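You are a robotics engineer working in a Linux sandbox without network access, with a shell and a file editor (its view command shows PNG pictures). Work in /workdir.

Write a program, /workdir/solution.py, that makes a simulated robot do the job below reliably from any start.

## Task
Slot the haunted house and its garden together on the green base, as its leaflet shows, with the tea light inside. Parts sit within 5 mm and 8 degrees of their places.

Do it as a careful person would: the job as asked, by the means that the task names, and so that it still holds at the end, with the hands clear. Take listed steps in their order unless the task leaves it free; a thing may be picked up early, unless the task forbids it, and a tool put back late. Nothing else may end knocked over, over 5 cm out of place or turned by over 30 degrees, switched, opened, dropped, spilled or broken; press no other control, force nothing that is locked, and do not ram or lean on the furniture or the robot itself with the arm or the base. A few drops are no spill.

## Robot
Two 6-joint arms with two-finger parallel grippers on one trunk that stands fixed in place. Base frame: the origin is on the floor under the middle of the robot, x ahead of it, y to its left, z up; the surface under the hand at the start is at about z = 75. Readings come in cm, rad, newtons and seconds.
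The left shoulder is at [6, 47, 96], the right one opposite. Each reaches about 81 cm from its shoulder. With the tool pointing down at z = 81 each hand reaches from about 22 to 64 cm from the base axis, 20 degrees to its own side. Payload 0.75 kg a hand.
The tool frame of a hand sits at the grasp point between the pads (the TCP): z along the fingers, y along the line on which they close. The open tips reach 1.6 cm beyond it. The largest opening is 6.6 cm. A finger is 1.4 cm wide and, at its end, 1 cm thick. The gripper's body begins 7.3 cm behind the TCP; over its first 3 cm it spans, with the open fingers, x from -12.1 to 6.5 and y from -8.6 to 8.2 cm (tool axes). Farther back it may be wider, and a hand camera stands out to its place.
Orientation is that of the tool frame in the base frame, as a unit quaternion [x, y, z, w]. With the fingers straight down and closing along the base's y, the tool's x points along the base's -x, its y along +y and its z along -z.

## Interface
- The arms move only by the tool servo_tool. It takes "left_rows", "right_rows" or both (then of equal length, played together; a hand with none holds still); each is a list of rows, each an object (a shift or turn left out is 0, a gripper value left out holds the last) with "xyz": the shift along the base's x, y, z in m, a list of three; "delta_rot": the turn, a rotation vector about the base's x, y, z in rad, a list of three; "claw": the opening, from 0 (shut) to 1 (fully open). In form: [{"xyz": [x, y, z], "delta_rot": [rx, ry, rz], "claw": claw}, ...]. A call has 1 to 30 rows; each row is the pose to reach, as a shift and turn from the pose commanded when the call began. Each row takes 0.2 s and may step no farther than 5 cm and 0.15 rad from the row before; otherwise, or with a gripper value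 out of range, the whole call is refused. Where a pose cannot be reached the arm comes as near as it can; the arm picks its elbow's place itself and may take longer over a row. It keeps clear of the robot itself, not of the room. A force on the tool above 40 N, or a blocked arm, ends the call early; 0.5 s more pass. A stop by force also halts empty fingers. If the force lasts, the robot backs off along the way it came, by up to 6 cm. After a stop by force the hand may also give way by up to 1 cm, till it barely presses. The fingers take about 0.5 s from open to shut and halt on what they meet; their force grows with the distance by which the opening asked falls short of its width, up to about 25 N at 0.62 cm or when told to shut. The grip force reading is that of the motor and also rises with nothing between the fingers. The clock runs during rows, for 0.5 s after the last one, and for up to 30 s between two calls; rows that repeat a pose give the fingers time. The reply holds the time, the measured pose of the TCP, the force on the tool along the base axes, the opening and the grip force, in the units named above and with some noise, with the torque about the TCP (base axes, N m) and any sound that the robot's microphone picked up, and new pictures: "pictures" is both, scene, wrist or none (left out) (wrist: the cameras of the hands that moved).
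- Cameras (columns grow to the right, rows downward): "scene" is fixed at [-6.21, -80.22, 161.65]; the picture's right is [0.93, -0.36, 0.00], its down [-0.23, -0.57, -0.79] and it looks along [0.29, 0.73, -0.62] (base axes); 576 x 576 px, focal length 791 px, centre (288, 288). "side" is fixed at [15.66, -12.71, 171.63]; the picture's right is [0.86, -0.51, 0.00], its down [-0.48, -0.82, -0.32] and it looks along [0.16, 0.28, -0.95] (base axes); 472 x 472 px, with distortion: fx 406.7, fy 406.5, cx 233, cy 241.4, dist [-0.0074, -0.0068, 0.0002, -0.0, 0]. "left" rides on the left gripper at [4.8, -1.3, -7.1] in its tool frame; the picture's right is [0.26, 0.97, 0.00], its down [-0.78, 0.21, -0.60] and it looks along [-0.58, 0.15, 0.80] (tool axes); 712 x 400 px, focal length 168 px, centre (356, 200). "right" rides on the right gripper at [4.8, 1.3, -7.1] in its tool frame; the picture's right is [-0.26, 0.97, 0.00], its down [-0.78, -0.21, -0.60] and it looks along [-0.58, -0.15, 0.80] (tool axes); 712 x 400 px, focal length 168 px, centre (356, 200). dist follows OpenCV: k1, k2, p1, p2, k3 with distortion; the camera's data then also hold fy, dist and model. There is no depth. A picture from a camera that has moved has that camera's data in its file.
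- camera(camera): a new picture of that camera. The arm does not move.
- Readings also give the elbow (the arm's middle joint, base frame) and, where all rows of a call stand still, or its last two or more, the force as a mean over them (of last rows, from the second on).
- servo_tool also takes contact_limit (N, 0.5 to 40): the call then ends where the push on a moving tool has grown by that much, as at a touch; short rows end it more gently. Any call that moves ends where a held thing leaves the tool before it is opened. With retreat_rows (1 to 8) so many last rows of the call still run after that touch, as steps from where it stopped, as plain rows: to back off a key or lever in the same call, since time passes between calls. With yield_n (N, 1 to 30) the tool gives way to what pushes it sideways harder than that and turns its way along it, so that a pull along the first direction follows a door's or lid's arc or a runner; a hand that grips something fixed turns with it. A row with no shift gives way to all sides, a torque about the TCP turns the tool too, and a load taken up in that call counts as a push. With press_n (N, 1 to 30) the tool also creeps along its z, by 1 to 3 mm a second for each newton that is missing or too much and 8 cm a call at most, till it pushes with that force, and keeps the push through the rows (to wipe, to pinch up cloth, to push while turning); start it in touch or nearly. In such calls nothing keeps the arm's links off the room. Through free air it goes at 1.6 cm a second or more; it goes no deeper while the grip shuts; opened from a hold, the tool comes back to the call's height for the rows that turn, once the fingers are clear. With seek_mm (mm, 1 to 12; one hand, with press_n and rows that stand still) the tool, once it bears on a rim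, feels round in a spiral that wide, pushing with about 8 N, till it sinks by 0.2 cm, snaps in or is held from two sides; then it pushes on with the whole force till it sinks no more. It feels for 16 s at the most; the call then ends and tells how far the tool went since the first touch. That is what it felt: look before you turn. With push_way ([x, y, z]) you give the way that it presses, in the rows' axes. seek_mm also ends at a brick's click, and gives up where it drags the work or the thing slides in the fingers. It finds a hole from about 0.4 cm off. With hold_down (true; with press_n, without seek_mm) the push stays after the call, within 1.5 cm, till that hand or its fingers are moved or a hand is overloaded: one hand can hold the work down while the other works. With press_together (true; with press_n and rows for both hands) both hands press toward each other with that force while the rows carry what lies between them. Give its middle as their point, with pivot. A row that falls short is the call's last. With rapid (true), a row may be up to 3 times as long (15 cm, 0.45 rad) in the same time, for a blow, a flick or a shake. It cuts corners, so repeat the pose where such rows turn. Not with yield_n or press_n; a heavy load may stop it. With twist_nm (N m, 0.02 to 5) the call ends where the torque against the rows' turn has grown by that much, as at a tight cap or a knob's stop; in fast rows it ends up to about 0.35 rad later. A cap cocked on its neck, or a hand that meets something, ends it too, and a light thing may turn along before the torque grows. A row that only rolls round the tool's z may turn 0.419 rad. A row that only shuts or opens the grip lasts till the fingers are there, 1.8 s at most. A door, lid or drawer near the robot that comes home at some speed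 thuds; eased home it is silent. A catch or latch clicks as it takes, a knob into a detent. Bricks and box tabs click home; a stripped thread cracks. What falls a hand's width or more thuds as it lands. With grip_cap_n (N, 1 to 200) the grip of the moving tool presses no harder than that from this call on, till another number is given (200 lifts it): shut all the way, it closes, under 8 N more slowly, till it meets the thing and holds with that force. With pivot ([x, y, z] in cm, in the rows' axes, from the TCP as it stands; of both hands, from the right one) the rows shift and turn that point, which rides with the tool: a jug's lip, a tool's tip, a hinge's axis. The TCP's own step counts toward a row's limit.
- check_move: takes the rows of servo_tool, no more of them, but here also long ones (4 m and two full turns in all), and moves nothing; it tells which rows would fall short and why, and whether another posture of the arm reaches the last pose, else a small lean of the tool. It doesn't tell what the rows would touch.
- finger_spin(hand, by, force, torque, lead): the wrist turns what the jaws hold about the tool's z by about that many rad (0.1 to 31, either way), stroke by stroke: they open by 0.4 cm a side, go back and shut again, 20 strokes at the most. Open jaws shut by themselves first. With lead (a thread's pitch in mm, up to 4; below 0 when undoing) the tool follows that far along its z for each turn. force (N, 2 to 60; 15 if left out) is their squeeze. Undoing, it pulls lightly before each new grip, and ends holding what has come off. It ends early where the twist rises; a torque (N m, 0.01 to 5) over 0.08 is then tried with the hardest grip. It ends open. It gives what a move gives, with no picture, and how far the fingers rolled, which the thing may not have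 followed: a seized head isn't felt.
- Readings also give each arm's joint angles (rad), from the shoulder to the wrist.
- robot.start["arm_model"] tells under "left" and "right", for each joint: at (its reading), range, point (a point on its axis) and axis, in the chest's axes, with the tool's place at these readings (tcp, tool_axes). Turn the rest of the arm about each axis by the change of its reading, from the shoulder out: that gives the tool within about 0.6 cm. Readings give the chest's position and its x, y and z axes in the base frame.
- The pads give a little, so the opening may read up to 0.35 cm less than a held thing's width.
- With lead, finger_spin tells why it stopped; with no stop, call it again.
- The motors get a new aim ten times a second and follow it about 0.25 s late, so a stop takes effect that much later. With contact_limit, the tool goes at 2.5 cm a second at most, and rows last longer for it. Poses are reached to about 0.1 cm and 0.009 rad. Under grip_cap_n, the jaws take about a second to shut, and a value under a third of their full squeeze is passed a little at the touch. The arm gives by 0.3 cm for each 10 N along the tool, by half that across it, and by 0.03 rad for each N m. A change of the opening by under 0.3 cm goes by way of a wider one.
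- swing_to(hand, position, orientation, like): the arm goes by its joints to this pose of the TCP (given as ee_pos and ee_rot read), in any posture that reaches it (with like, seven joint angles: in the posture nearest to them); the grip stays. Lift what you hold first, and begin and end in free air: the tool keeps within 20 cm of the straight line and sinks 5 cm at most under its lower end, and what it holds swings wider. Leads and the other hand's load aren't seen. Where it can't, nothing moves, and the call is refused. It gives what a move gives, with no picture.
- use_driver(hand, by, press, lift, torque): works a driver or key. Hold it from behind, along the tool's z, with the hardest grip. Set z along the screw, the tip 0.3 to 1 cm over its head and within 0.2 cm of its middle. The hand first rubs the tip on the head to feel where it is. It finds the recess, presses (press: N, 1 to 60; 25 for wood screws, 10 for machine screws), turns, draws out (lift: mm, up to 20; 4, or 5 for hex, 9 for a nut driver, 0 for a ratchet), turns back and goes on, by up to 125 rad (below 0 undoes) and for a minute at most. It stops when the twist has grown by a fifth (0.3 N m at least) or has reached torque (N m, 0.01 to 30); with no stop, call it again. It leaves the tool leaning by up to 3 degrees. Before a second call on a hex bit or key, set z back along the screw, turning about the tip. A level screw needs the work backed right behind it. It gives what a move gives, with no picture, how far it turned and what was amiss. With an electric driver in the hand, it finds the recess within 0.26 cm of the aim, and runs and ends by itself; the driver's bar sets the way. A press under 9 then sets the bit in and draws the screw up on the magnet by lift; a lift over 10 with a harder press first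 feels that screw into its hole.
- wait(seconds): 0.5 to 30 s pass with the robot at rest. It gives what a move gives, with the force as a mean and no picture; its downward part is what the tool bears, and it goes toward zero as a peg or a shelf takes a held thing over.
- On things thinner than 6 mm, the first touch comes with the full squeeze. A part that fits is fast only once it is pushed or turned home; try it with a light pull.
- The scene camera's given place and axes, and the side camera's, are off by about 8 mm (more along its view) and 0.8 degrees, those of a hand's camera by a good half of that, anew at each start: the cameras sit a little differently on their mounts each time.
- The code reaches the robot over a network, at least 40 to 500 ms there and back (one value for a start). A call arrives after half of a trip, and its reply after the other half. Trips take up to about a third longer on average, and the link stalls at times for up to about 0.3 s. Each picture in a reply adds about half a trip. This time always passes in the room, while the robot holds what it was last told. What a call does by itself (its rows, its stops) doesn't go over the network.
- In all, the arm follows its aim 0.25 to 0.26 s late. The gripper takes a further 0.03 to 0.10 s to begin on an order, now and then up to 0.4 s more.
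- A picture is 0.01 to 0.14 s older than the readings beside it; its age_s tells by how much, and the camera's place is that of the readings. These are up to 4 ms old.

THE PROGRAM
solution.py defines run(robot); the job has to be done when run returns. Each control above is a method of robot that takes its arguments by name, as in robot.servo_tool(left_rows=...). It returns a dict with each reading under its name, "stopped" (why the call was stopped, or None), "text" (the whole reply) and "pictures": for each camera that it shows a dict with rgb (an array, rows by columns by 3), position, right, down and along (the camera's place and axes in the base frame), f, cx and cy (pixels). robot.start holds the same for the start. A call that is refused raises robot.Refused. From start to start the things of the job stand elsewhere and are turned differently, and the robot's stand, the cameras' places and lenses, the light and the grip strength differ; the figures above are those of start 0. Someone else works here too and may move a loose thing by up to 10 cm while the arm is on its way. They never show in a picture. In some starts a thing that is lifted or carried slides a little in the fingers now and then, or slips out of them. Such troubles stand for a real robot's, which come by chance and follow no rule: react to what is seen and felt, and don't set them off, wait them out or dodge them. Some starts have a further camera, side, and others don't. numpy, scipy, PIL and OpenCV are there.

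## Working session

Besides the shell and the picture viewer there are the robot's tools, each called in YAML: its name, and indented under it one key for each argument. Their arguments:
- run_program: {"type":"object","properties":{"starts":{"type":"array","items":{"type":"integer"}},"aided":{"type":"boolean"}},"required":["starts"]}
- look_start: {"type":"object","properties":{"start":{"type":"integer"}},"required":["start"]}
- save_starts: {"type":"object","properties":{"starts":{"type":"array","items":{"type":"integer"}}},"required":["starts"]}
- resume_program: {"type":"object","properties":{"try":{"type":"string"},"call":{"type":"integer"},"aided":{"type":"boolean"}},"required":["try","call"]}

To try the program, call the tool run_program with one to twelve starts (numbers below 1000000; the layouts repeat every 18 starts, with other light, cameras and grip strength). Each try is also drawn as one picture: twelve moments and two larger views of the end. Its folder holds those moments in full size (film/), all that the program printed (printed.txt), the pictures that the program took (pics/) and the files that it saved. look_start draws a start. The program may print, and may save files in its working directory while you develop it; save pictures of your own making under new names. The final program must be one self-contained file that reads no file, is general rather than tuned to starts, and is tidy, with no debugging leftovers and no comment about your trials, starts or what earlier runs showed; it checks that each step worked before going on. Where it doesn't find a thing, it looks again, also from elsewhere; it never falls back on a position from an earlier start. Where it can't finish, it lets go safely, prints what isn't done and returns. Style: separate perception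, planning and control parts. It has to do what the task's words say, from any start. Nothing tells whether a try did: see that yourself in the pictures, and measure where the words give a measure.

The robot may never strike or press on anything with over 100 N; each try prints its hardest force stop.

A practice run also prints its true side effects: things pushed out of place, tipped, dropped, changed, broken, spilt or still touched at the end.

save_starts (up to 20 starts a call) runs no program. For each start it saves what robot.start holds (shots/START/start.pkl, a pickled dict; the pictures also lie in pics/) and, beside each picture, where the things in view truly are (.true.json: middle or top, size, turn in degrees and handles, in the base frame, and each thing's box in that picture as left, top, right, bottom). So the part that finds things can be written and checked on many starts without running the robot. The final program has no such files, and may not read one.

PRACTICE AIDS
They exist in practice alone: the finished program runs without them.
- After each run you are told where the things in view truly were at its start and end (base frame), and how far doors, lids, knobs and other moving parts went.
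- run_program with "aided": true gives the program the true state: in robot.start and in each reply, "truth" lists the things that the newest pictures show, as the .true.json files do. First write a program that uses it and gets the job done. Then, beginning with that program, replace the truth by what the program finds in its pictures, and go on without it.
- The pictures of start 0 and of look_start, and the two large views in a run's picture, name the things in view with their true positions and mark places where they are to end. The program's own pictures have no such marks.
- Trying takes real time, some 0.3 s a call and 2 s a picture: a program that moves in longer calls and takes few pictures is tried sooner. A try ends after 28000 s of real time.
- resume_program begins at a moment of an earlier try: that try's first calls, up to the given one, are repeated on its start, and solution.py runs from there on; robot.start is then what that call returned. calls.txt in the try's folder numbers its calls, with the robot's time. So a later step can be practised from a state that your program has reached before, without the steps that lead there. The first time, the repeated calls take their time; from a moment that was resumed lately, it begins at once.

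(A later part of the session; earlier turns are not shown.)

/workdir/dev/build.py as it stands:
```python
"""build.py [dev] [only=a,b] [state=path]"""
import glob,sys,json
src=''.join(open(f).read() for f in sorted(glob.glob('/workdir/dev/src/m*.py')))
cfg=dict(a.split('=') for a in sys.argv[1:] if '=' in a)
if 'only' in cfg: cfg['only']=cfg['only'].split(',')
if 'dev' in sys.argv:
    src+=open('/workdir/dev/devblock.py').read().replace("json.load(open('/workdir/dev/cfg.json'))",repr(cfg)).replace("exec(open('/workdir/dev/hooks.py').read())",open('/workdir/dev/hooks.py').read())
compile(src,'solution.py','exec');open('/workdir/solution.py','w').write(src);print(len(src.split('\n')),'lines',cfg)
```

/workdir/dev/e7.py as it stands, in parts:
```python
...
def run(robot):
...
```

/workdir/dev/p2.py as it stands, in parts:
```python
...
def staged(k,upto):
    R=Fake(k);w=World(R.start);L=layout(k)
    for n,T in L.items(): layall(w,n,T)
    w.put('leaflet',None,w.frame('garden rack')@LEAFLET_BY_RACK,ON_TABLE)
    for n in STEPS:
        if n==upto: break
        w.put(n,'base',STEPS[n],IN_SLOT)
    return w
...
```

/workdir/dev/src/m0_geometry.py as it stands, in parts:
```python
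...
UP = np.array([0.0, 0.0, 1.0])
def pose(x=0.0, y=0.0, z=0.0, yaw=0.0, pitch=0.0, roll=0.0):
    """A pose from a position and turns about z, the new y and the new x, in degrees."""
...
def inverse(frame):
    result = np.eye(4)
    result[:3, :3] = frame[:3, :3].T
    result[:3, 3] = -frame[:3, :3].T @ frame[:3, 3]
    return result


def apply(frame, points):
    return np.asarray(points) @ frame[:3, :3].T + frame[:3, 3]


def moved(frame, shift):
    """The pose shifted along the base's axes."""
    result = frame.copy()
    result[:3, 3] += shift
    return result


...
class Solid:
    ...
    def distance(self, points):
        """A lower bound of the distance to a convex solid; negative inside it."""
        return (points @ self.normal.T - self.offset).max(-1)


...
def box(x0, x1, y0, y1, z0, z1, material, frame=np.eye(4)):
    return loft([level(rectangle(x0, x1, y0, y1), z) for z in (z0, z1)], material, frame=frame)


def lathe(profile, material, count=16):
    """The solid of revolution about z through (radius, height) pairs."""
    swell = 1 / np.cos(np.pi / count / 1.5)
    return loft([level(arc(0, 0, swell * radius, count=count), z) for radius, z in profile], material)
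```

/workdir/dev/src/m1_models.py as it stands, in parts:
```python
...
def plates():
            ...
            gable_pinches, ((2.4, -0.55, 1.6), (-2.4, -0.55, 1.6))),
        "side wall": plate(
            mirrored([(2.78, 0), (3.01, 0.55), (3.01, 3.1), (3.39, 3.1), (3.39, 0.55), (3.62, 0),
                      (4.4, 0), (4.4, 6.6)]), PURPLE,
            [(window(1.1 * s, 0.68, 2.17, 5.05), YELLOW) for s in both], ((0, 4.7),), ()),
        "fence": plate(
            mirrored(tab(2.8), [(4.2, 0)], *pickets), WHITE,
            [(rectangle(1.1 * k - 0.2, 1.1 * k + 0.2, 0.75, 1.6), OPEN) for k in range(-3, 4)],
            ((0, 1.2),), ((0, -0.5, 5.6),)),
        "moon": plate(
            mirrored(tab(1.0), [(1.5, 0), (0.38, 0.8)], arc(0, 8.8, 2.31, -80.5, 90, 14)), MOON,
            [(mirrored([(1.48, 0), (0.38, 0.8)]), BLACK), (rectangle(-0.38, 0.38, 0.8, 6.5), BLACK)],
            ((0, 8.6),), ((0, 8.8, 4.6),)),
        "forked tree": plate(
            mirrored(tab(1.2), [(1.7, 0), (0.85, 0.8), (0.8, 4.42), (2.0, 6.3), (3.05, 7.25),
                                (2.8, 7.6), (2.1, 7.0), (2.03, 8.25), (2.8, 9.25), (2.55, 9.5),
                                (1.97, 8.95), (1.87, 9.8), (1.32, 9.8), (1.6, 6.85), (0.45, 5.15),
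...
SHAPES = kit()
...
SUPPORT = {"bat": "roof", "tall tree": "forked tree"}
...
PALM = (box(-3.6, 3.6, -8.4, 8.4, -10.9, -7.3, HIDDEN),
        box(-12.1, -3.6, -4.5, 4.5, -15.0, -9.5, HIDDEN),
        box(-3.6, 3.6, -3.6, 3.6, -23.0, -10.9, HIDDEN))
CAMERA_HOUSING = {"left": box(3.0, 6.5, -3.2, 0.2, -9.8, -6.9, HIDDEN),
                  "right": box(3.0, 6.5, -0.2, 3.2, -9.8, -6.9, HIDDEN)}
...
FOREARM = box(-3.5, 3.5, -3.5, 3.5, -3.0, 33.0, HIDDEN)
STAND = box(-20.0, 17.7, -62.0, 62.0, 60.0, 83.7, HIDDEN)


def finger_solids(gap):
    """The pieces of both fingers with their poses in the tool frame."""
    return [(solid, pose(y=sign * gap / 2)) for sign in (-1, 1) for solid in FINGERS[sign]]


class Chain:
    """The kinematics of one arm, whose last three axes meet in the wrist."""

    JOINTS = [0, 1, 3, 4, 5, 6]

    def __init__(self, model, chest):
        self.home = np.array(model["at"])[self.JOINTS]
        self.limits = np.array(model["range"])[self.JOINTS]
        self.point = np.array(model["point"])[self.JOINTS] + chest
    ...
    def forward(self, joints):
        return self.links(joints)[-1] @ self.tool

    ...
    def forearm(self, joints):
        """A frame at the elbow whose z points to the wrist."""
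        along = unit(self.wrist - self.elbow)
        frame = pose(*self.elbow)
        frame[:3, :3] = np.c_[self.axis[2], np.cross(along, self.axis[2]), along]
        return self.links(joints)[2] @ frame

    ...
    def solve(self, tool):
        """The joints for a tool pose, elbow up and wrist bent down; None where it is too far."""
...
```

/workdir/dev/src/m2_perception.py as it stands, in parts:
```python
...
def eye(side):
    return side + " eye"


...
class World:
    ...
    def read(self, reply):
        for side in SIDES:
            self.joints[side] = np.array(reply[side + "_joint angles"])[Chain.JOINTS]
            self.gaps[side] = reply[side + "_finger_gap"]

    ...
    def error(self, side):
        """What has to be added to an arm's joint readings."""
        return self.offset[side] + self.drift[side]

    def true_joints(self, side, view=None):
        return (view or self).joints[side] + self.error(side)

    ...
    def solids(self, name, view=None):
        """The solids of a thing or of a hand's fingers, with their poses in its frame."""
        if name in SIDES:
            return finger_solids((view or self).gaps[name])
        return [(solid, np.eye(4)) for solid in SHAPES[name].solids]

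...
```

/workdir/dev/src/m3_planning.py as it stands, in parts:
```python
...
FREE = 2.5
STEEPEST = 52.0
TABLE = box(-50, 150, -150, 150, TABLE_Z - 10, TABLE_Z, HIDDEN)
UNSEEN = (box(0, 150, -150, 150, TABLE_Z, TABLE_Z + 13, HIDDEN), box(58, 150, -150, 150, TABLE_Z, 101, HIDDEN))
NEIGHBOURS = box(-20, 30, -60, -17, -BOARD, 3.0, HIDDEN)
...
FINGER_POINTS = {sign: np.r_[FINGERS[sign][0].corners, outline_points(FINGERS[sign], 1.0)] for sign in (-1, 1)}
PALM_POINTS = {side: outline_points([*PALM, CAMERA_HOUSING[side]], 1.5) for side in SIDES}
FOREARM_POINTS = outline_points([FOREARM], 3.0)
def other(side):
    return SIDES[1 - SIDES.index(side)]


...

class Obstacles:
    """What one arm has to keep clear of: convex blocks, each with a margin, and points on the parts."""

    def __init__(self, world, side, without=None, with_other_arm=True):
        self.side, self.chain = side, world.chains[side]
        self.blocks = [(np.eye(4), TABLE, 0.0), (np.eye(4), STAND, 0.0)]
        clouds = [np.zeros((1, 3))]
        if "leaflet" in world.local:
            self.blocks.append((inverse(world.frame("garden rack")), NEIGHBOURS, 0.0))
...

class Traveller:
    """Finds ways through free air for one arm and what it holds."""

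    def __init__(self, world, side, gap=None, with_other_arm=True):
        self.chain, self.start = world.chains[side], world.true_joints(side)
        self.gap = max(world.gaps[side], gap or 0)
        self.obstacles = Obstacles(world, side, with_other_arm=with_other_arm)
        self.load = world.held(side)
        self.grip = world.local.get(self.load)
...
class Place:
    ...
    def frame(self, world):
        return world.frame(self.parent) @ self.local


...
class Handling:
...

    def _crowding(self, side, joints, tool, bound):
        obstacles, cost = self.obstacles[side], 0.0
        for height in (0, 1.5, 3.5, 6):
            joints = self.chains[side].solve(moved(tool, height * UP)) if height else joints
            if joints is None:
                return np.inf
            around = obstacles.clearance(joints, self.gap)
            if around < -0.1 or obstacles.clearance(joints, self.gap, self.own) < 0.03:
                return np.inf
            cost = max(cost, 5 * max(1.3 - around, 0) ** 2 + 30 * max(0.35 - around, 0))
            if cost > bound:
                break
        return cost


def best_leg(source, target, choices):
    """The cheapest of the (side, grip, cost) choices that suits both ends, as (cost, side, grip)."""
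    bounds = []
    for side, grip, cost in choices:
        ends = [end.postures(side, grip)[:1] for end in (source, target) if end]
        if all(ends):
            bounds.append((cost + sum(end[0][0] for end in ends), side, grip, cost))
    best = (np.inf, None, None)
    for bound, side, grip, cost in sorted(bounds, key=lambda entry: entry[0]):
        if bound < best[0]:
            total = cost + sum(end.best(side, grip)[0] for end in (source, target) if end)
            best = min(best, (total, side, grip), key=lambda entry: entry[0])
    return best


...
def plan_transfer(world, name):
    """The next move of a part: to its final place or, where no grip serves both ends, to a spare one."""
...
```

View /workdir/dev/a.png

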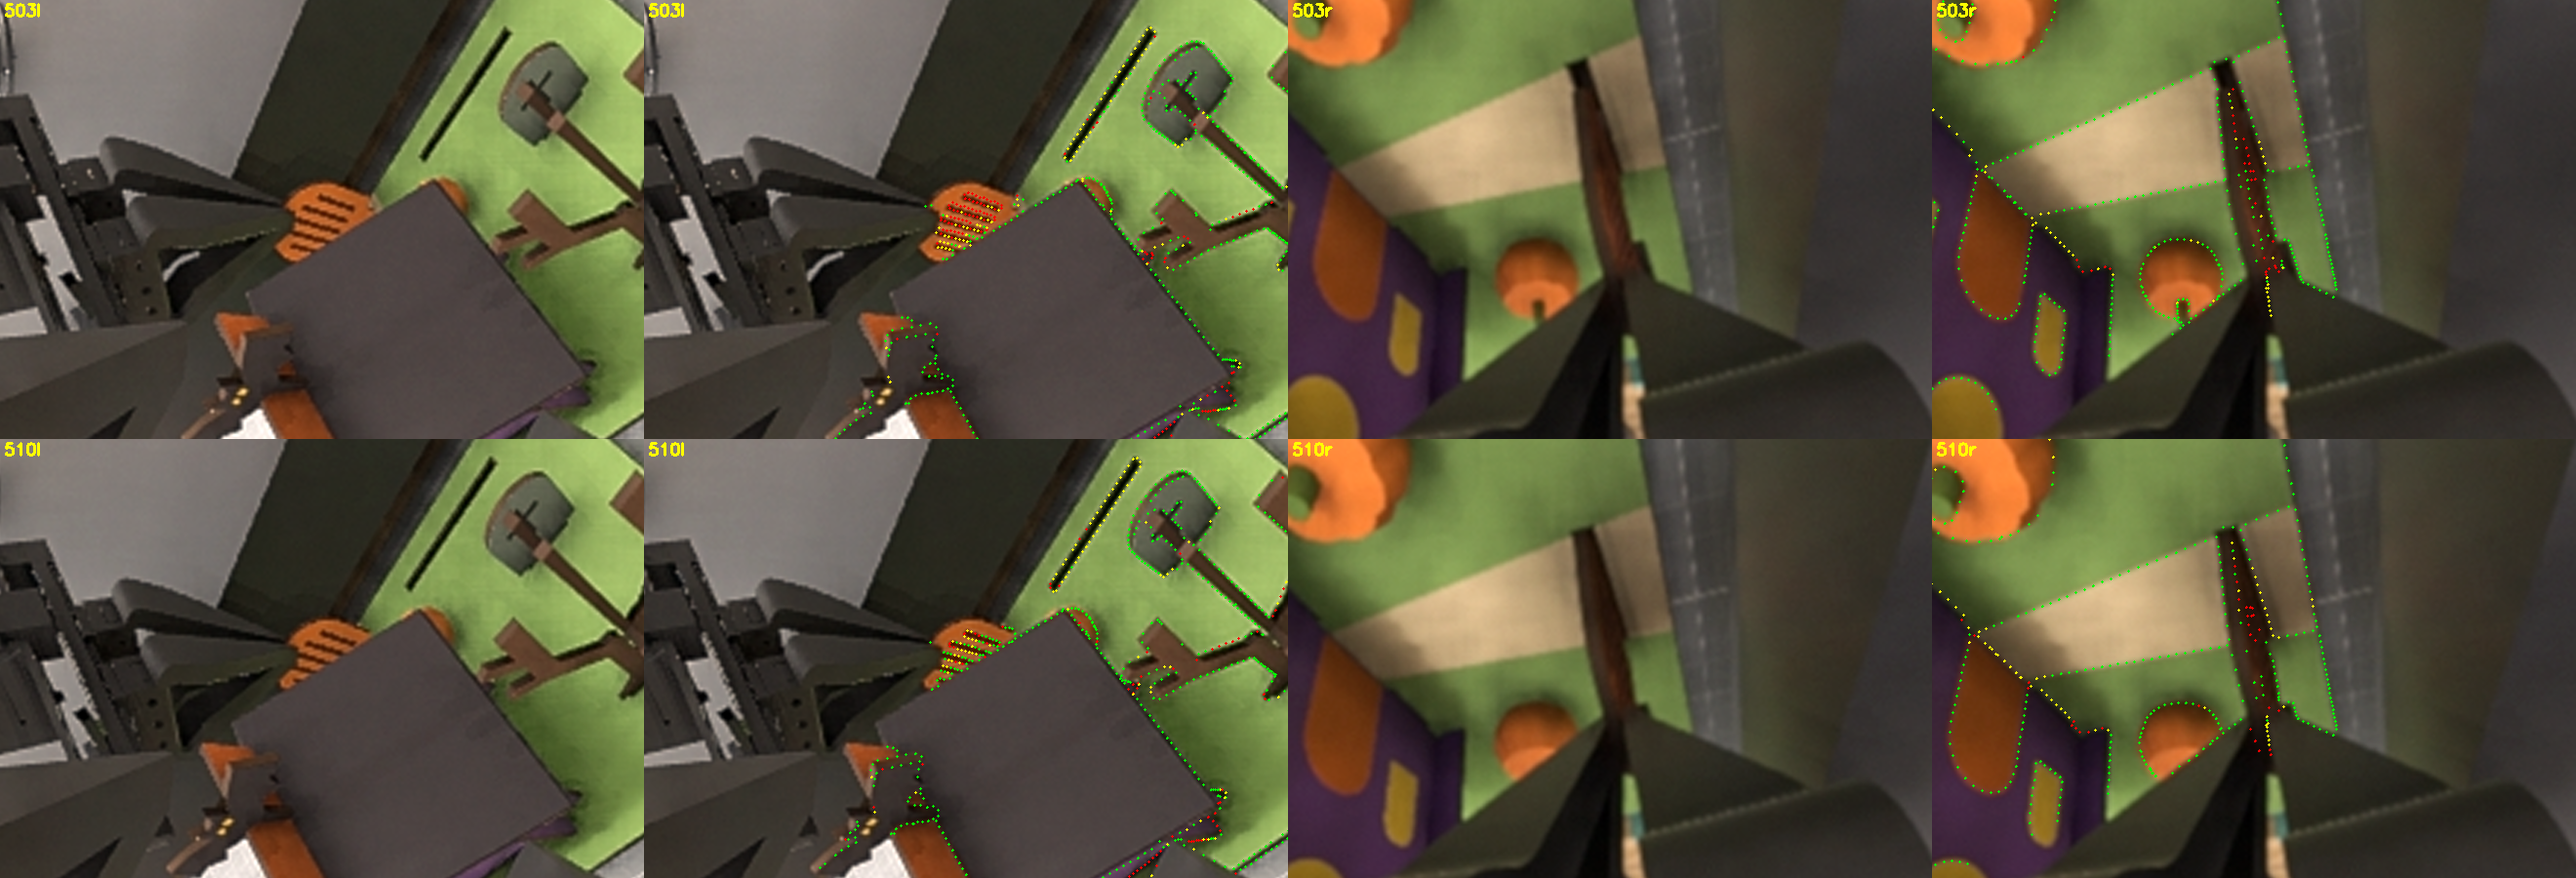

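```bash
cd /workdir; grep -E "^\[(6[6-9][0-9]|7[0-6][0-9]) " runs/011_start19/printed.txt | grep -E "look|sits|put|take" | cut -c1-230; python3 dev/lk.py 11.19 679,683,732 4 both 5
```

```text
[660 1241s]    look l: base (399, 0.84) 
[662 1247s]    look l: base (348, 0.85) 
[662 1247s] take first pumpkin left lean 5 pinch [0.   0.35 0.75] at [36.02  0.23 77.16] tilt 50 -> base True
[664 1257s]    look l: base (213, 0.83) F (57, 0.85)  in base [ -5.44 -11.61   0.77] [-37.11  40.37  85.91] 
[670 1266s]    look l: base (205, 0.83) F (57, 0.71)  in base [ -5.55 -11.69   4.  ] [-36.2   40.02  85.45] tip [ 0.53 -0.05  0.8 ] lean 45 True 
[670 1266s] put first pumpkin left base True [-3.9  4.2 -0. ]
[674 1280s]    look r: base (248, 0.78) F (20, 0.86) | l: base (153, 0.84) F (56, 0.56)  in base [-3.78  3.94 12.5 ] [ 0.62  1.81 44.8 ] tip [ 0.51 -0.05  0.81] lean 44 True 
[679 1290s]    look l: base (235, 0.88) F (60, 0.35)  in base [-3.98  4.16  1.19] [-0.82  0.11 44.78] tip [ 0.53 -0.06  0.77] lean 45 True 
[683 1295s]    look r: base (185, 0.76) F (8, 0.32) | l: base (228, 0.88) F (61, 0.29)  in base [-3.54  3.87  0.95] [-0.34 -0.91 43.55] tip [ 0.53 -0.06  0.77] lean 45 False 
[683 1295s]   sits -> False h 0.95 [1.06 0.95]
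[686 1300s]    look r: base (224, 0.75) F (9, 0.58) | l: base (219, 0.88) F (60, 0.27)  in base [-3.44  3.76  1.56] [-0.18 -1.33 43.96] tip [ 0.52 -0.05  0.81] lean 44 True 
[692 1308s]    look l: base (235, 0.87) F (64, 0.32)  in base [-3.97  4.14  1.22] [-1.26 -0.92 46.59] tip [ 0.53 -0.06  0.77] lean 44 True 
[698 1316s]    look r: base (199, 0.75) F (5, 0.06) | l: base (257, 0.86) F (66, 0.35)  in base [-3.95  4.14  0.15] [-0.36  0.67 44.83] tip [ 0.56 -0.07  0.73] lean 47 True 
[698 1316s]   sits -> True h 0.15 [0.17 0.74]
[702 1324s]    look r: base (215, 0.8) F (25, 0.86) | l: base (180, 0.82) F (31, 0.57)  in base [-3.84  4.15  0.  ] [-0.92 -0.11 45.9 ] 
[704 1330s]    look r: base (39, 0.85) 
[706 1336s]    look r: base (229, 0.87) 
[706 1336s] take second pumpkin right lean 18 pinch [ 0.   -0.15  0.62] at [ 54.78 -23.67  75.84] tilt 0 -> base True
[708 1344s]    look r: base (52, 0.85) F (60, 0.87)  in base [ 15.79 -33.13  -0.5 ] [0.94 0.68 7.66] 
[711 1349s]    look r: base (38, 0.85) F (65, 0.86)  in base [ 15.82 -33.28  -0.56] [-2.43  0.41  6.45] 
[715 1355s]    look r: base (0, 0.0) F (60, 0.74)  in base [ 15.79 -33.25   3.99] [-3.53  1.58  4.72] tip [-0.01  0.14  0.44] lean 21 True 
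[715 1355s] put second pumpkin right base True [-3.9 -5.2  0. ]
[721 1375s]    look l: base (268, 0.81) F (24, 0.65) | r: base (473, 0.85) F (56, 0.7)  in base [-3.96 -5.29  9.25] [ -0.73  -3.57 -44.58] tip [-0.03  0.16  0.39] lean 19 True 
[726 1384s]    look r: base (458, 0.86) F (56, 0.65)  in base [-3.9  -5.48  0.72] [ -0.15   0.07 -44.81] tip [-0.02  0.18  0.36] lean 19 True [('r', 'roof', (93, 0.01))]
[732 1391s]    look l: base (267, 0.81) F (19, 0.33) | r: base (440, 0.87) F (73, 0.34)  in base [-3.78 -5.16  0.76] [ -1.21  -0.02 -40.22] tip [-0.01  0.21  0.38] lean 21 True [('l', 'roof', (70, 0.04)), ('r', 'garden rack', (258
[732 1391s]   sits -> False h 0.76 [0.77 1.19]
[735 1397s]    look l: base (270, 0.8) F (20, 0.48) | r: base (396, 0.87) F (56, 0.68)  in base [-3.73 -5.04  2.01] [ -1.36   0.63 -40.57] tip [-0.    0.22  0.37] lean 22 True [('l', 'roof', (76, 0.03)), ('r', 'roof', (142, 0.01))
[740 1404s]    look r: base (469, 0.87) F (60, 0.64)  in base [-4.11 -5.42  1.22] [ -1.26  -0.39 -44.54] tip [-0.    0.27  0.34] lean 23 True [('r', 'roof', (120, 0.01))]
[747 1411s]    look l: base (275, 0.81) F (23, 0.3) | r: base (521, 0.87) F (69, 0.35)  in base [-3.66 -5.03  0.81] [ -8.35   4.82 -49.47] tip [-0.01  0.43  0.39] lean 33 True [('l', 'roof', (77, 0.04)), ('r', 'roof', (113, 0.04))
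[747 1411s]   sits -> False h 0.81 [0.91 9.35]
[750 1416s]    look l: base (276, 0.8) F (20, 0.34) | r: base (514, 0.87) F (67, 0.34)  in base [-3.56 -4.77  1.46] [ -9.42   4.63 -50.34] tip [-0.02  0.45  0.37] lean 34 True [('l', 'roof', (76, 0.04)), ('r', 'roof', (127, 0.02))
[755 1423s]    look r: base (447, 0.86) F (60, 0.39)  in base [-4.02 -5.26  0.93] [ -0.45   0.39 -43.35] tip [-0.02  0.45  0.39] lean 35 True [('r', 'garden rack', (214, 0.31)), ('r', 'bat', (57, 0.0)), ('r', 'roof', (127, 0.02))]
[760 1429s]    look l: base (265, 0.82) F (23, 0.42) | r: base (466, 0.87) F (70, 0.46)  in base [-3.87 -5.05  1.46] [  1.56  -0.11 -42.66] tip [-0.02  0.38  0.4 ] lean 34 True [('l', 'roof', (83, 0.03)), ('r', 'garden rack', (193
[765 1438s]    look l: base (267, 0.41) F (26, 0.39) | r: base (402, 0.62) F (68, 0.3)  in base [-3.86 -4.43 -0.02] [  1.65  -0.91 -39.85] tip [-0.01  0.3   0.44] lean 34 True [('l', 'door wall', (71, 0.07)), ('l', 'forked tree', 
[765 1438s]   sits -> True h -0.02 [0.75 1.85]
[769 1446s]    look l: base (285, 0.41) F (27, 0.63) | r: base (382, 0.47) F (67, 0.84)  in base [-3.86 -4.98  0.01] [ -1.22  -0.44 -46.62] [('l', 'door wall', (76, 0.14)), ('l', 'forked tree', (138, 0.28)), ('l', 'tall tree', (13
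[769 1446s] take gate right lean 27 pinch [0.  0.  2.9] at [50.45 -9.02 76.44] tilt 0 -> base True
```

View /workdir/dev/a.png

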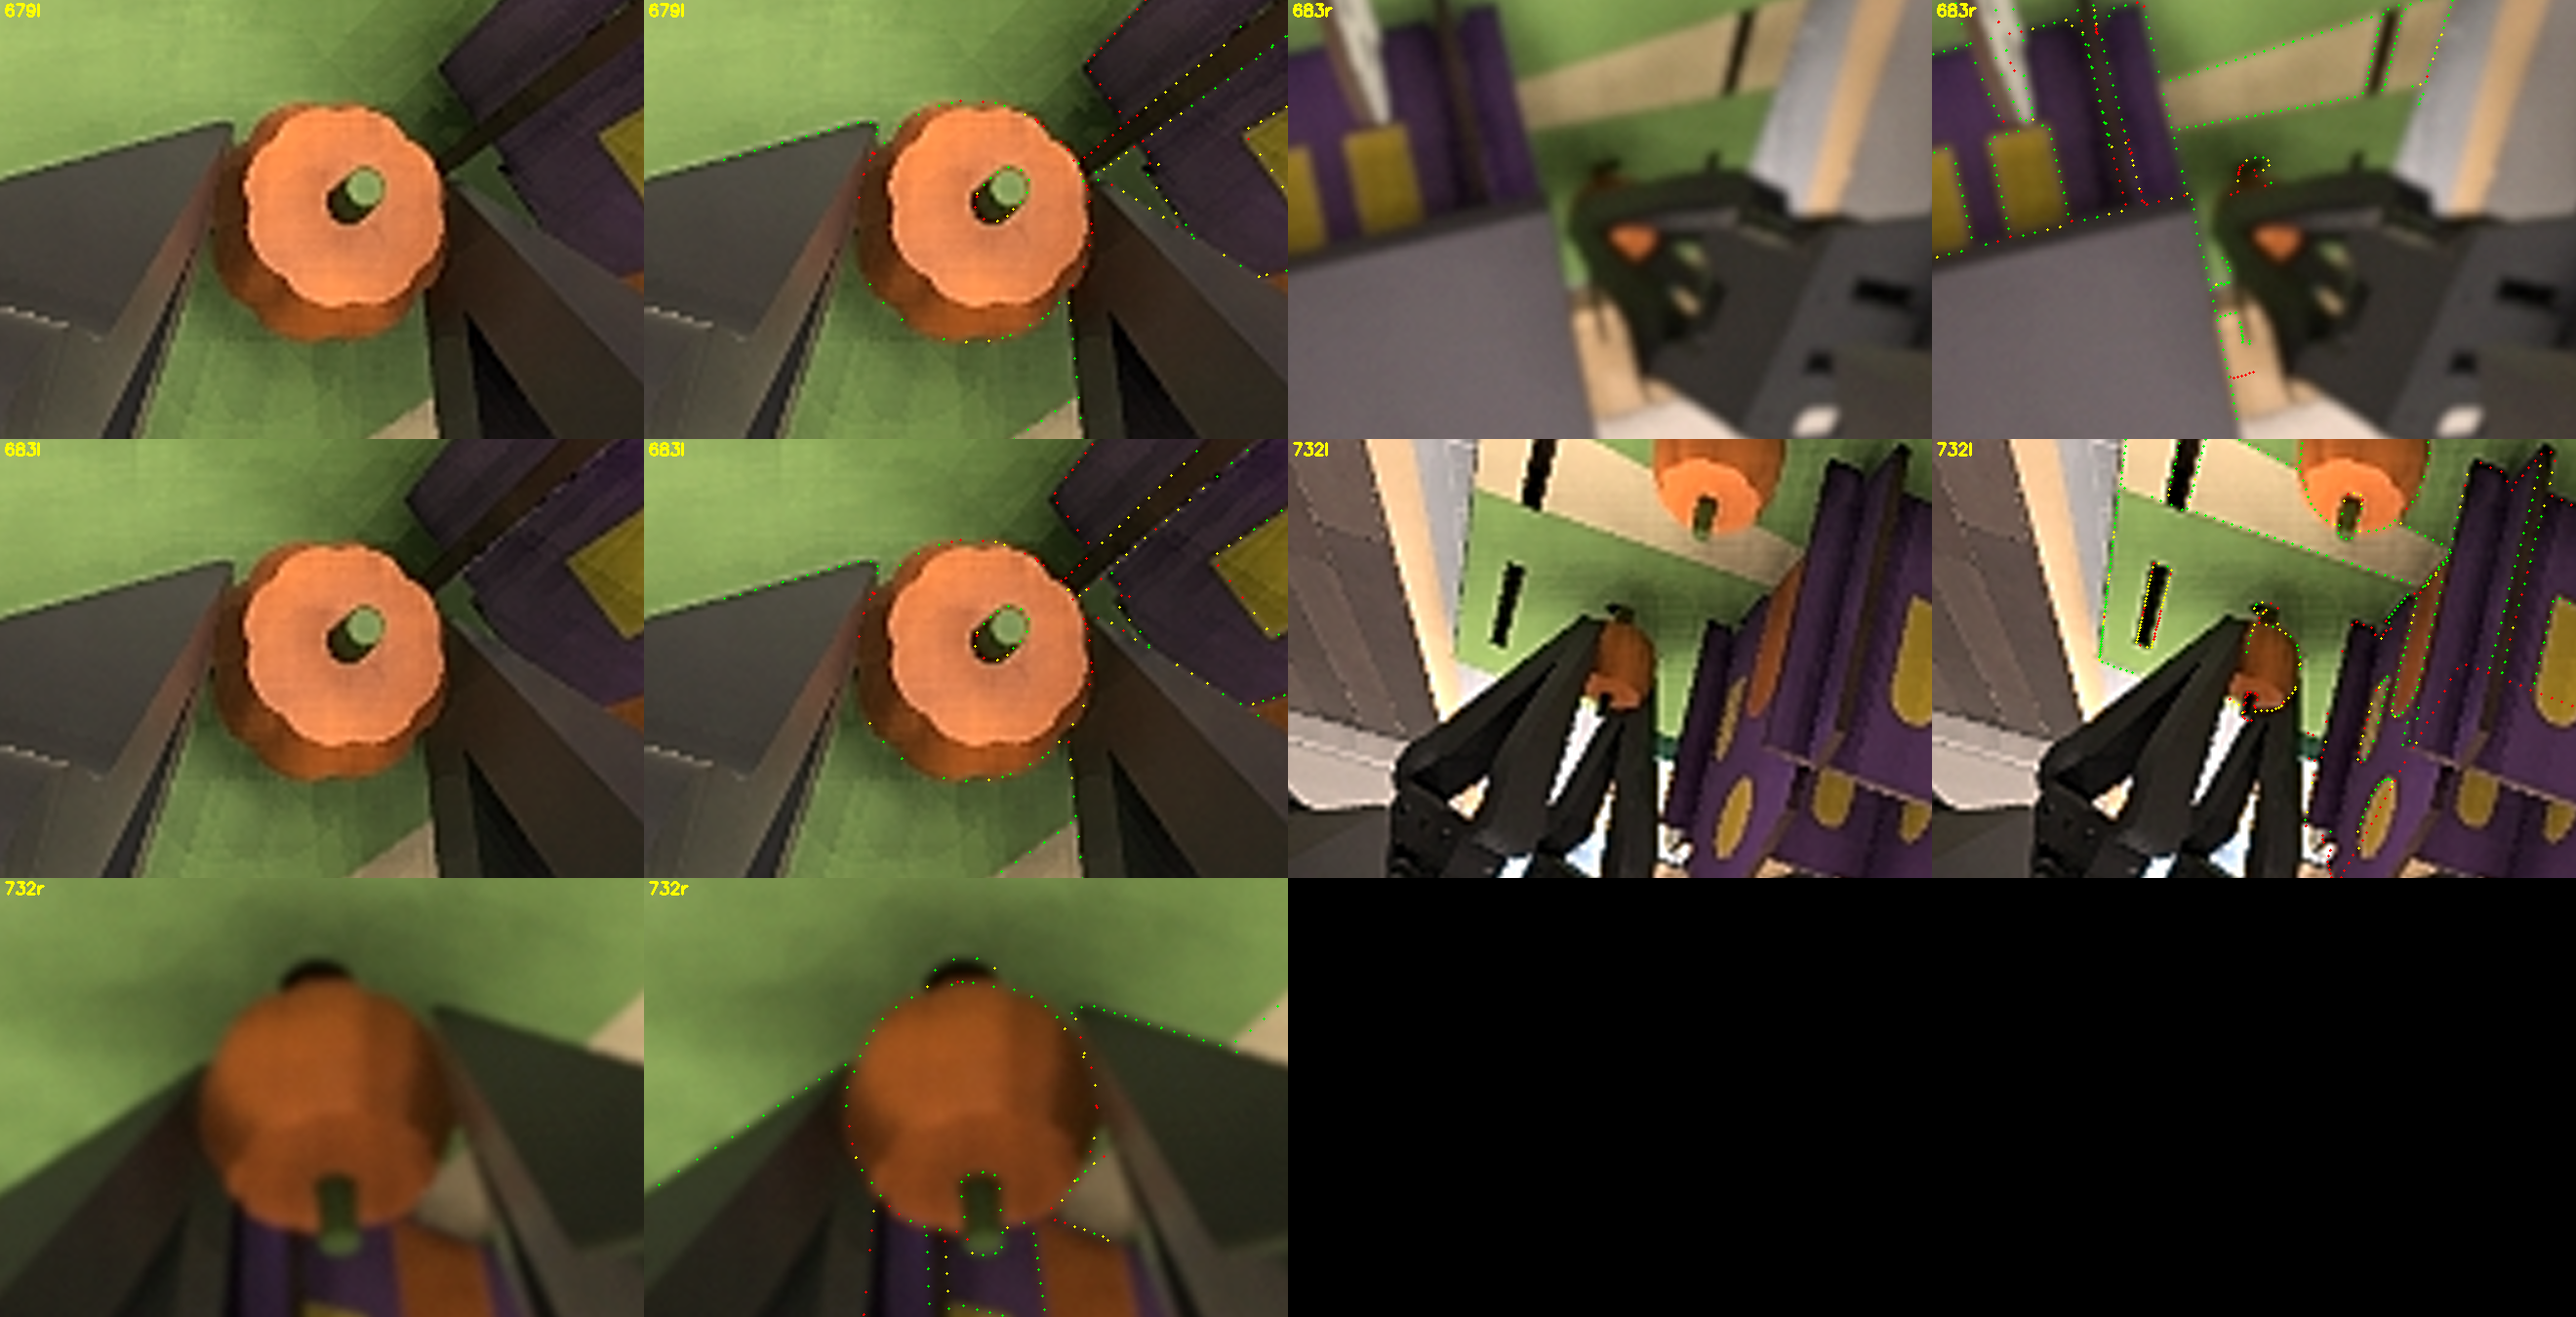

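```bash
cd /workdir; python3 - <<'EOF'
def sub(f,a,b,n=1):
    p='/workdir/dev/src/'+f;s=open(p).read();assert s.count(a)>=1,(f,a);assert n!=1 or s.count(a)==1,(f,a,s.count(a));open(p,'w').write(s.replace(a,b))
sub('m1_models.py',"""            ((0, 1.2),), ((0, -0.5, 5.6),)),""","""            ((0, 1.2), (2.2, 1.7), (-2.2, 1.7)), ((0, -0.5, 5.6),)),""")
sub('m1_models.py',"""STAND = box(-20.0, 17.7, -62.0, 62.0, 60.0, 83.7, HIDDEN)
""","""STAND = box(-20.0, 17.7, -62.0, 62.0, 60.0, 83.7, HIDDEN)
ARM_FOOT = (lathe([(10.0, -13.0), (10.0, -7.6), (5.3, -3.4)], HIDDEN), lathe([(5.5, -8.0), (5.0, 4.0)], HIDDEN))
""")
p='/workdir/dev/src/m3_planning.py';s=open(p).read()
a=s.index('class Obstacles:');b=s.index('class Traveller:')
s=s[:a]+'''def from_blocks(blocks, points):
    """The least distance of points from convex blocks, each (frame's inverse, solid, margin)."""
    return min(solid.distance(apply(frame, points)).min() - margin for frame, solid, margin in blocks)


class Obstacles:
    """What one arm has to keep clear of: the ground, the robot's body and the things."""

    def __init__(self, world, side, without=None, with_other_arm=True):
        self.side, self.chain, self.error = side, world.chains[side], world.error(side)
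        self.ground = [(np.eye(4), TABLE, 0.0)]
        self.ground += [(inverse(world.frame(name)), SHAPES[name].solids[0], 0.0)
                        for name in BOARDS if name in world.local]
        self.body = [(np.eye(4), STAND, 0.0)]
        self.body += [(pose(*-chain.shoulder), solid, 0.0) for chain in world.chains.values() for solid in ARM_FOOT]
        self.blocks = [(np.eye(4), solid, 0.0) for solid in UNSEEN]
        if "leaflet" in world.local:
            self.blocks = [(inverse(world.frame("leaflet")), SHAPES["leaflet"].solids[0], 0.0),
                           (inverse(world.frame("garden rack")), NEIGHBOURS, 0.0)]
        clouds = [np.zeros((1, 4))]
        for name in world.things():
            if SHAPES[name].kind != "fixture" and name != without and world.parent[name] != side:
                points = apply(world.frame(name), SHAPES[name].points)
                unsteady = name in UNSTEADY and world.parent[name] == "base" and name != SUPPORT.get(without)
                clouds.append(np.c_[points, np.full(len(points), 0.4 * unsteady)])
        self.points, self.margins = np.split(np.concatenate(clouds), [3], axis=1)
        self.tree = cKDTree(self.points)
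        if with_other_arm:
            self.add_arm(world, other(side))

    def add_arm(self, world, side):
        tool = world.frame(side)
        self.blocks += [(inverse(tool @ local), solid, 0.5) for solid, local in hand_solids(side, world.gaps[side])]
        self.blocks.append((inverse(world.chains[side].forearm(world.true_joints(side))), FOREARM, 1.5))

    def part_clearance(self, name, frame):
        points = apply(frame, SHAPES[name].points[::2])
        return min(from_blocks(self.ground + self.body + self.blocks, points),
                   self.tree.query(points, distance_upper_bound=6)[0].min())

    def from_hand(self, tool, gap, points, margins=0.0):
        """The least distance of points from the hand."""
        points = apply(inverse(tool), points)
        near = (np.abs(points - [-3, 0, -10]) < [14, 13, 16]).all(1)
        points, margins = points[near], np.broadcast_to(margins, near.shape)[near]
        return min((solid.distance(points - local[:3, 3]) - margins).min(initial=np.inf)
                   for solid, local in hand_solids(self.side, gap))

    def clearances(self, joints, gap):
        """The least distances of hand and forearm from the ground, the body and the things.

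        The robot guards its body by its readings, so the hand has to be clear of it by these as well.
        """
        tool = self.chain.forward(joints)
        hand = np.concatenate([PALM_POINTS[self.side]] +
                              [FINGER_POINTS[sign] + [0, sign * gap / 2, 0] for sign in (-1, 1)])
        arm = np.r_[apply(tool, hand), apply(self.chain.forearm(joints), FOREARM_POINTS)]
        body = from_blocks(self.body, arm)
        if body < FREE + 2:
            body = min(body, from_blocks(self.body, apply(self.chain.forward(joints - self.error), hand)))
        things = min(from_blocks(self.blocks, arm), self.from_hand(tool, gap, self.points, self.margins[:, 0]))
        return np.array([from_blocks(self.ground, arm), body, things])

    def clearance(self, joints, gap):
        return self.clearances(joints, gap).min()


'''+s[b:]
a=s.index('    def _crowding(');b=s.index('def best_leg(')
s=s[:a]+'''    def _crowding(self, side, joints, tool, bound):
        """The cost of the tightest spots on the way straight up from a tool pose."""
        obstacles, least, cost = self.obstacles[side], np.full(3, np.inf), 0.0
        for height in (0, 1.5, 3.5, 6, 9):
            raised = moved(tool, height * UP)
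            joints = self.chains[side].solve(raised) if height else joints
            if joints is None:
                return cost if height > 6 else np.inf
            least = np.minimum(least, obstacles.clearances(joints, self.gap))
            if least.min() < -0.1 or obstacles.from_hand(raised, self.gap, self.own) < 0.03:
                return np.inf
            cost = ([2, 8, 5] * np.maximum(ROOMY - least, 0) ** 2 + 30 * np.maximum(TIGHT - least, 0)).sum()
            if cost > bound:
                break
        return cost


'''+s[b:]
s=s.replace('''STEEPEST = 52.0
''','''ROOMY, TIGHT = np.array([1.0, 1.0, 1.5]), np.array([0.35, 0.3, 0.5])
STEEPEST = 52.0
UNSTEADY = ("roof", "bat")
''')
open(p,'w').write(s)
sub('m1_models.py','''class Chain:''','''def hand_solids(side, gap):
    return finger_solids(gap) + [(solid, np.eye(4)) for solid in (*PALM, CAMERA_HOUSING[side])]


class Chain:''')
EOF
cat dev/eng.py; python3 dev/build.py; time python3 dev/p2.py 1 6
```

```text
"""import helper: builds the modules into one namespace"""
import glob,os,sys,pickle,time,json
_d=os.path.dirname(os.path.abspath(__file__))
for _f in sorted(glob.glob(_d+'/src/m*.py')): exec(compile(open(_f).read(),_f,'exec'))
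sys.path.insert(0,_d)
from mont import mont
np.set_printoptions(precision=2,suppress=True,linewidth=200)
def overlay(world,view,names,scale=2,crop=None,wire=True):
    im=cv2.resize(np.ascontiguousarray(np.clip(view.rgb[...,::-1],0,255)).astype(np.uint8),None,fx=scale,fy=scale,interpolation=cv2.INTER_CUBIC)
    for n in names:
        if n not in world.local and n not in SIDES: continue
        e=visible_edges(world,view,n)
        if not len(e.pixel): continue
        pl,ft=edge_candidates(view,e,3);m=(ft*np.exp(-.5*(pl/.55)**2)).sum(1);m=m/(m+CLUTTER)
        for p,k in zip(e.pixel,m):
            c=(0,255,0) if k>.6 else (0,255,255) if k>.3 else (0,0,255)
            x,y=((p+.5)*scale-.5);cv2.circle(im,(int(round(x*4)),int(round(y*4))),4 if scale>2 else 2,c,-1,shift=2)
    if crop: im=im[crop[1]*scale:crop[3]*scale,crop[0]*scale:crop[2]*scale]
    return np.ascontiguousarray(im)
def synth(world,view):
    px=np.stack(np.meshgrid(np.arange(712),np.arange(400)),-1).reshape(-1,2).astype(float)
    i,m,r,_=render(view,world.frame(eye(view.side),view),world.scene(view),px,1)
    return np.clip(shaded(m,r),0,255).reshape(400,712,3)[...,::-1].astype(np.uint8)
def world6(log):
    w=World({s:Chain(log[0]['arm_model'][s],np.array([0,0,96.])) for s in SIDES});w.read(log[0])
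    w.offset={'left': np.array([-0.0068, -0.0053, 0.0074, 0.0222, -0.01, -0.0952]), 'right': np.array([-0.007, 0.0088, -0.0125, -0.0005, 0.0246, 0.0586])}
    for s,m in (('left',((-.56,.04,.01),(.3,-.35,.02))),('right',((-.27,.21,.34),(.31,-.49,0)))):
        T=CAMERA_MOUNT[s].copy();T[:3,3]+=m[0];T[:3,:3]=Rotation.from_rotvec(np.radians(m[1])).as_matrix()@T[:3,:3]
        w.put(eye(s),s,T,spread(.1,.2));w.cov[w.index[s],w.index[s]]=np.eye(6)*.004**2
    w.put('base',None,pose(28.4,16.5,76.5),spread((.05,.05,.02),(.05,.05,.3)))
    w.put('wall rack',None,pose(32,39.5,76.5),spread((.05,.05,.02),(.05,.05,.1)))
    w.put('garden rack',None,pose(34.6,-9,76.5),spread((.05,.05,.02),(.05,.05,.1)))
    for n,(r,T) in RACKED.items(): w.put(n,r,T,IN_SLOT)
    w.put('roof',None,pose(43.8,20.3,75+EAVES),ON_TABLE)
    w.put('tea light',None,pose(44,6.7,75),ON_TABLE)
    w.put('first pumpkin',None,pose(34.2,-20.6,75+PEG),spread(.2,3))
    w.put('leaflet',None,pose(50,14,75),spread((1,1,.05),(.1,1,2)))
    return w
2204 lines {}
layout 1
   0 bat right final lean [36. 36.] stretch 0.706 0.968 clear [0.41 0.61] [0.   1.25 1.6 ] 0.4s
   0 forked tree right RELAY base [-7.4 -7.8  0. ] lean [9. 9.] stretch 0.968 0.895 clear [0.89 3.3 ] [0.   1.75 6.3 ] 2.1s
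   1 forked tree left final lean [9. 9.] stretch 0.821 0.809 clear [1.46 1.37] [0.  0.  3.4] 0.3s
   0 tall tree right RELAY base [-7.4 -7.8 -1. ] lean [9. 9.] stretch 0.911 0.921 clear [1.39 2.07] [0.  0.  7.4] 1.3s
   1 tall tree left final lean [9. 9.] stretch 0.939 0.925 clear [3.79 1.41] [ 0.  -2.2  6.8] 0.9s
   0 gravestone right RELAY base [-7.4 -7.8  0. ] lean [9. 9.] stretch 0.868 0.913 clear [1.62 1.92] [0. 0. 2.] 1.3s
   1 gravestone left final lean [18. 18.] stretch 0.946 0.673 clear [1.85 0.72] [0. 0. 2.] 0.4s
   0 first pumpkin right RELAY base [ -4.73 -10.97   0.66] lean [12. 12.] stretch 0.629 0.892 clear [0.81 0.81] [ 0.   -0.29  0.7 ] 18.7s
   1 first pumpkin left final lean [21. 27.] stretch 0.837 0.643 clear [0.76 0.44] [ 0.   -0.23  0.65] 3.4s
   0 second pumpkin right final lean [27. 27.] stretch 0.935 0.930 clear [1.23 0.43] [ 0.   -0.23  0.65] 2.0s
layout 6
   0 bat right final lean [36. 36.] stretch 0.532 0.940 clear [0.41 0.61] [0.   1.25 1.6 ] 1.3s
   0 tall tree left final lean [27. 27.] stretch 0.978 0.434 clear [0.68 1.5 ] [0.  2.2 6.8] 0.8s
   0 first pumpkin right RELAY garden rack [-6.3  -2.24  0.66] lean [35.54 35.54] stretch 0.746 0.623 clear [0.54 0.58] [ 0.   -0.49  1.02] 43.3s
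   1 first pumpkin left final lean [30. 18.] stretch 0.861 0.450 clear [0.72 0.16] [0.   0.15 0.62] 31.1s
   0 second pumpkin right final lean [18. 18.] stretch 0.744 0.954 clear [1.21 0.16] [0.   0.15 0.62] 4.4s
   0 gate right final lean [27. 27.] stretch 0.715 0.916 clear [3.08 0.31] [0.  0.  3.3] 4.5s
   0 second fence left final lean [9. 9.] stretch 0.343 0.376 clear [0.39 0.33] [ 0.  -2.2  1.7] 1.2s
real	2m2.410s
user	2m2.176s
sys	0m0.220s
```

```bash
cd /workdir; cat > dev/p3.py <<'EOF'
import sys;sys.path.insert(0,'dev')
from p2 import *
import cProfile,pstats
w=staged(int(sys.argv[1]),sys.argv[2])
cProfile.run('tr=plan_transfer(w,sys.argv[2])','/tmp/prof')
pstats.Stats('/tmp/prof').sort_stats('cumtime').print_stats(22)
EOF
python3 dev/p3.py 6 "first pumpkin" | cut -c1-150 | head -40
```

```text
Mon Dec 21 09:15:02 2026    /tmp/prof

         30505126 function calls (30502679 primitive calls) in 54.942 seconds

   Ordered by: cumulative time
   List reduced from 175 to 22 due to restriction <22>

   ncalls  tottime  percall  cumtime  percall filename:lineno(function)
        1    0.000    0.000   54.942   54.942 {built-in method builtins.exec}
        1    0.000    0.000   54.942   54.942 <string>:1(<module>)
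        1    0.002    0.002   54.941   54.941 /workdir/dev/src/m3_planning.py:340(plan_transfer)
       40    0.042    0.001   54.726    1.368 /workdir/dev/src/m3_planning.py:276(best_leg)
     2378    0.009    0.000   33.240    0.014 {built-in method builtins.sum}
     3555    0.005    0.000   33.230    0.009 /workdir/dev/src/m3_planning.py:286(<genexpr>)
     2372    0.038    0.000   33.225    0.014 /workdir/dev/src/m3_planning.py:248(best)
     2955    0.165    0.000   28.914    0.010 /workdir/dev/src/m3_planning.py:259(_crowding)
     8623    1.077    0.000   25.697    0.003 /workdir/dev/src/m3_planning.py:235(postures)
     6120    0.218    0.000   24.654    0.004 /workdir/dev/src/m3_planning.py:94(clearances)
    39407    1.789    0.000   18.036    0.000 /workdir/dev/src/m1_models.py:386(solve)
    36242    0.306    0.000   17.698    0.000 /workdir/dev/src/m3_planning.py:32(reachable)
    45689    0.136    0.000   16.179    0.000 {built-in method builtins.min}
    10128    1.320    0.000   14.844    0.001 /workdir/dev/src/m3_planning.py:86(from_hand)
   185495    3.872    0.000   13.251    0.000 /workdir/dev/src/m0_geometry.py:143(distance)
   902937   11.187    0.000   11.187    0.000 {method 'reduce' of 'numpy.ufunc' objects}
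   164454    0.487    0.000   11.074    0.000 /workdir/dev/src/m0_geometry.py:66(skew)
   111408    1.219    0.000   11.030    0.000 /workdir/dev/src/m3_planning.py:91(<genexpr>)
   137045    1.196    0.000   10.165    0.000 /workdir/dev/src/m1_models.py:376(_turn_onto)
   185532    0.126    0.000    9.379    0.000 {method 'max' of 'numpy.ndarray' objects}
```

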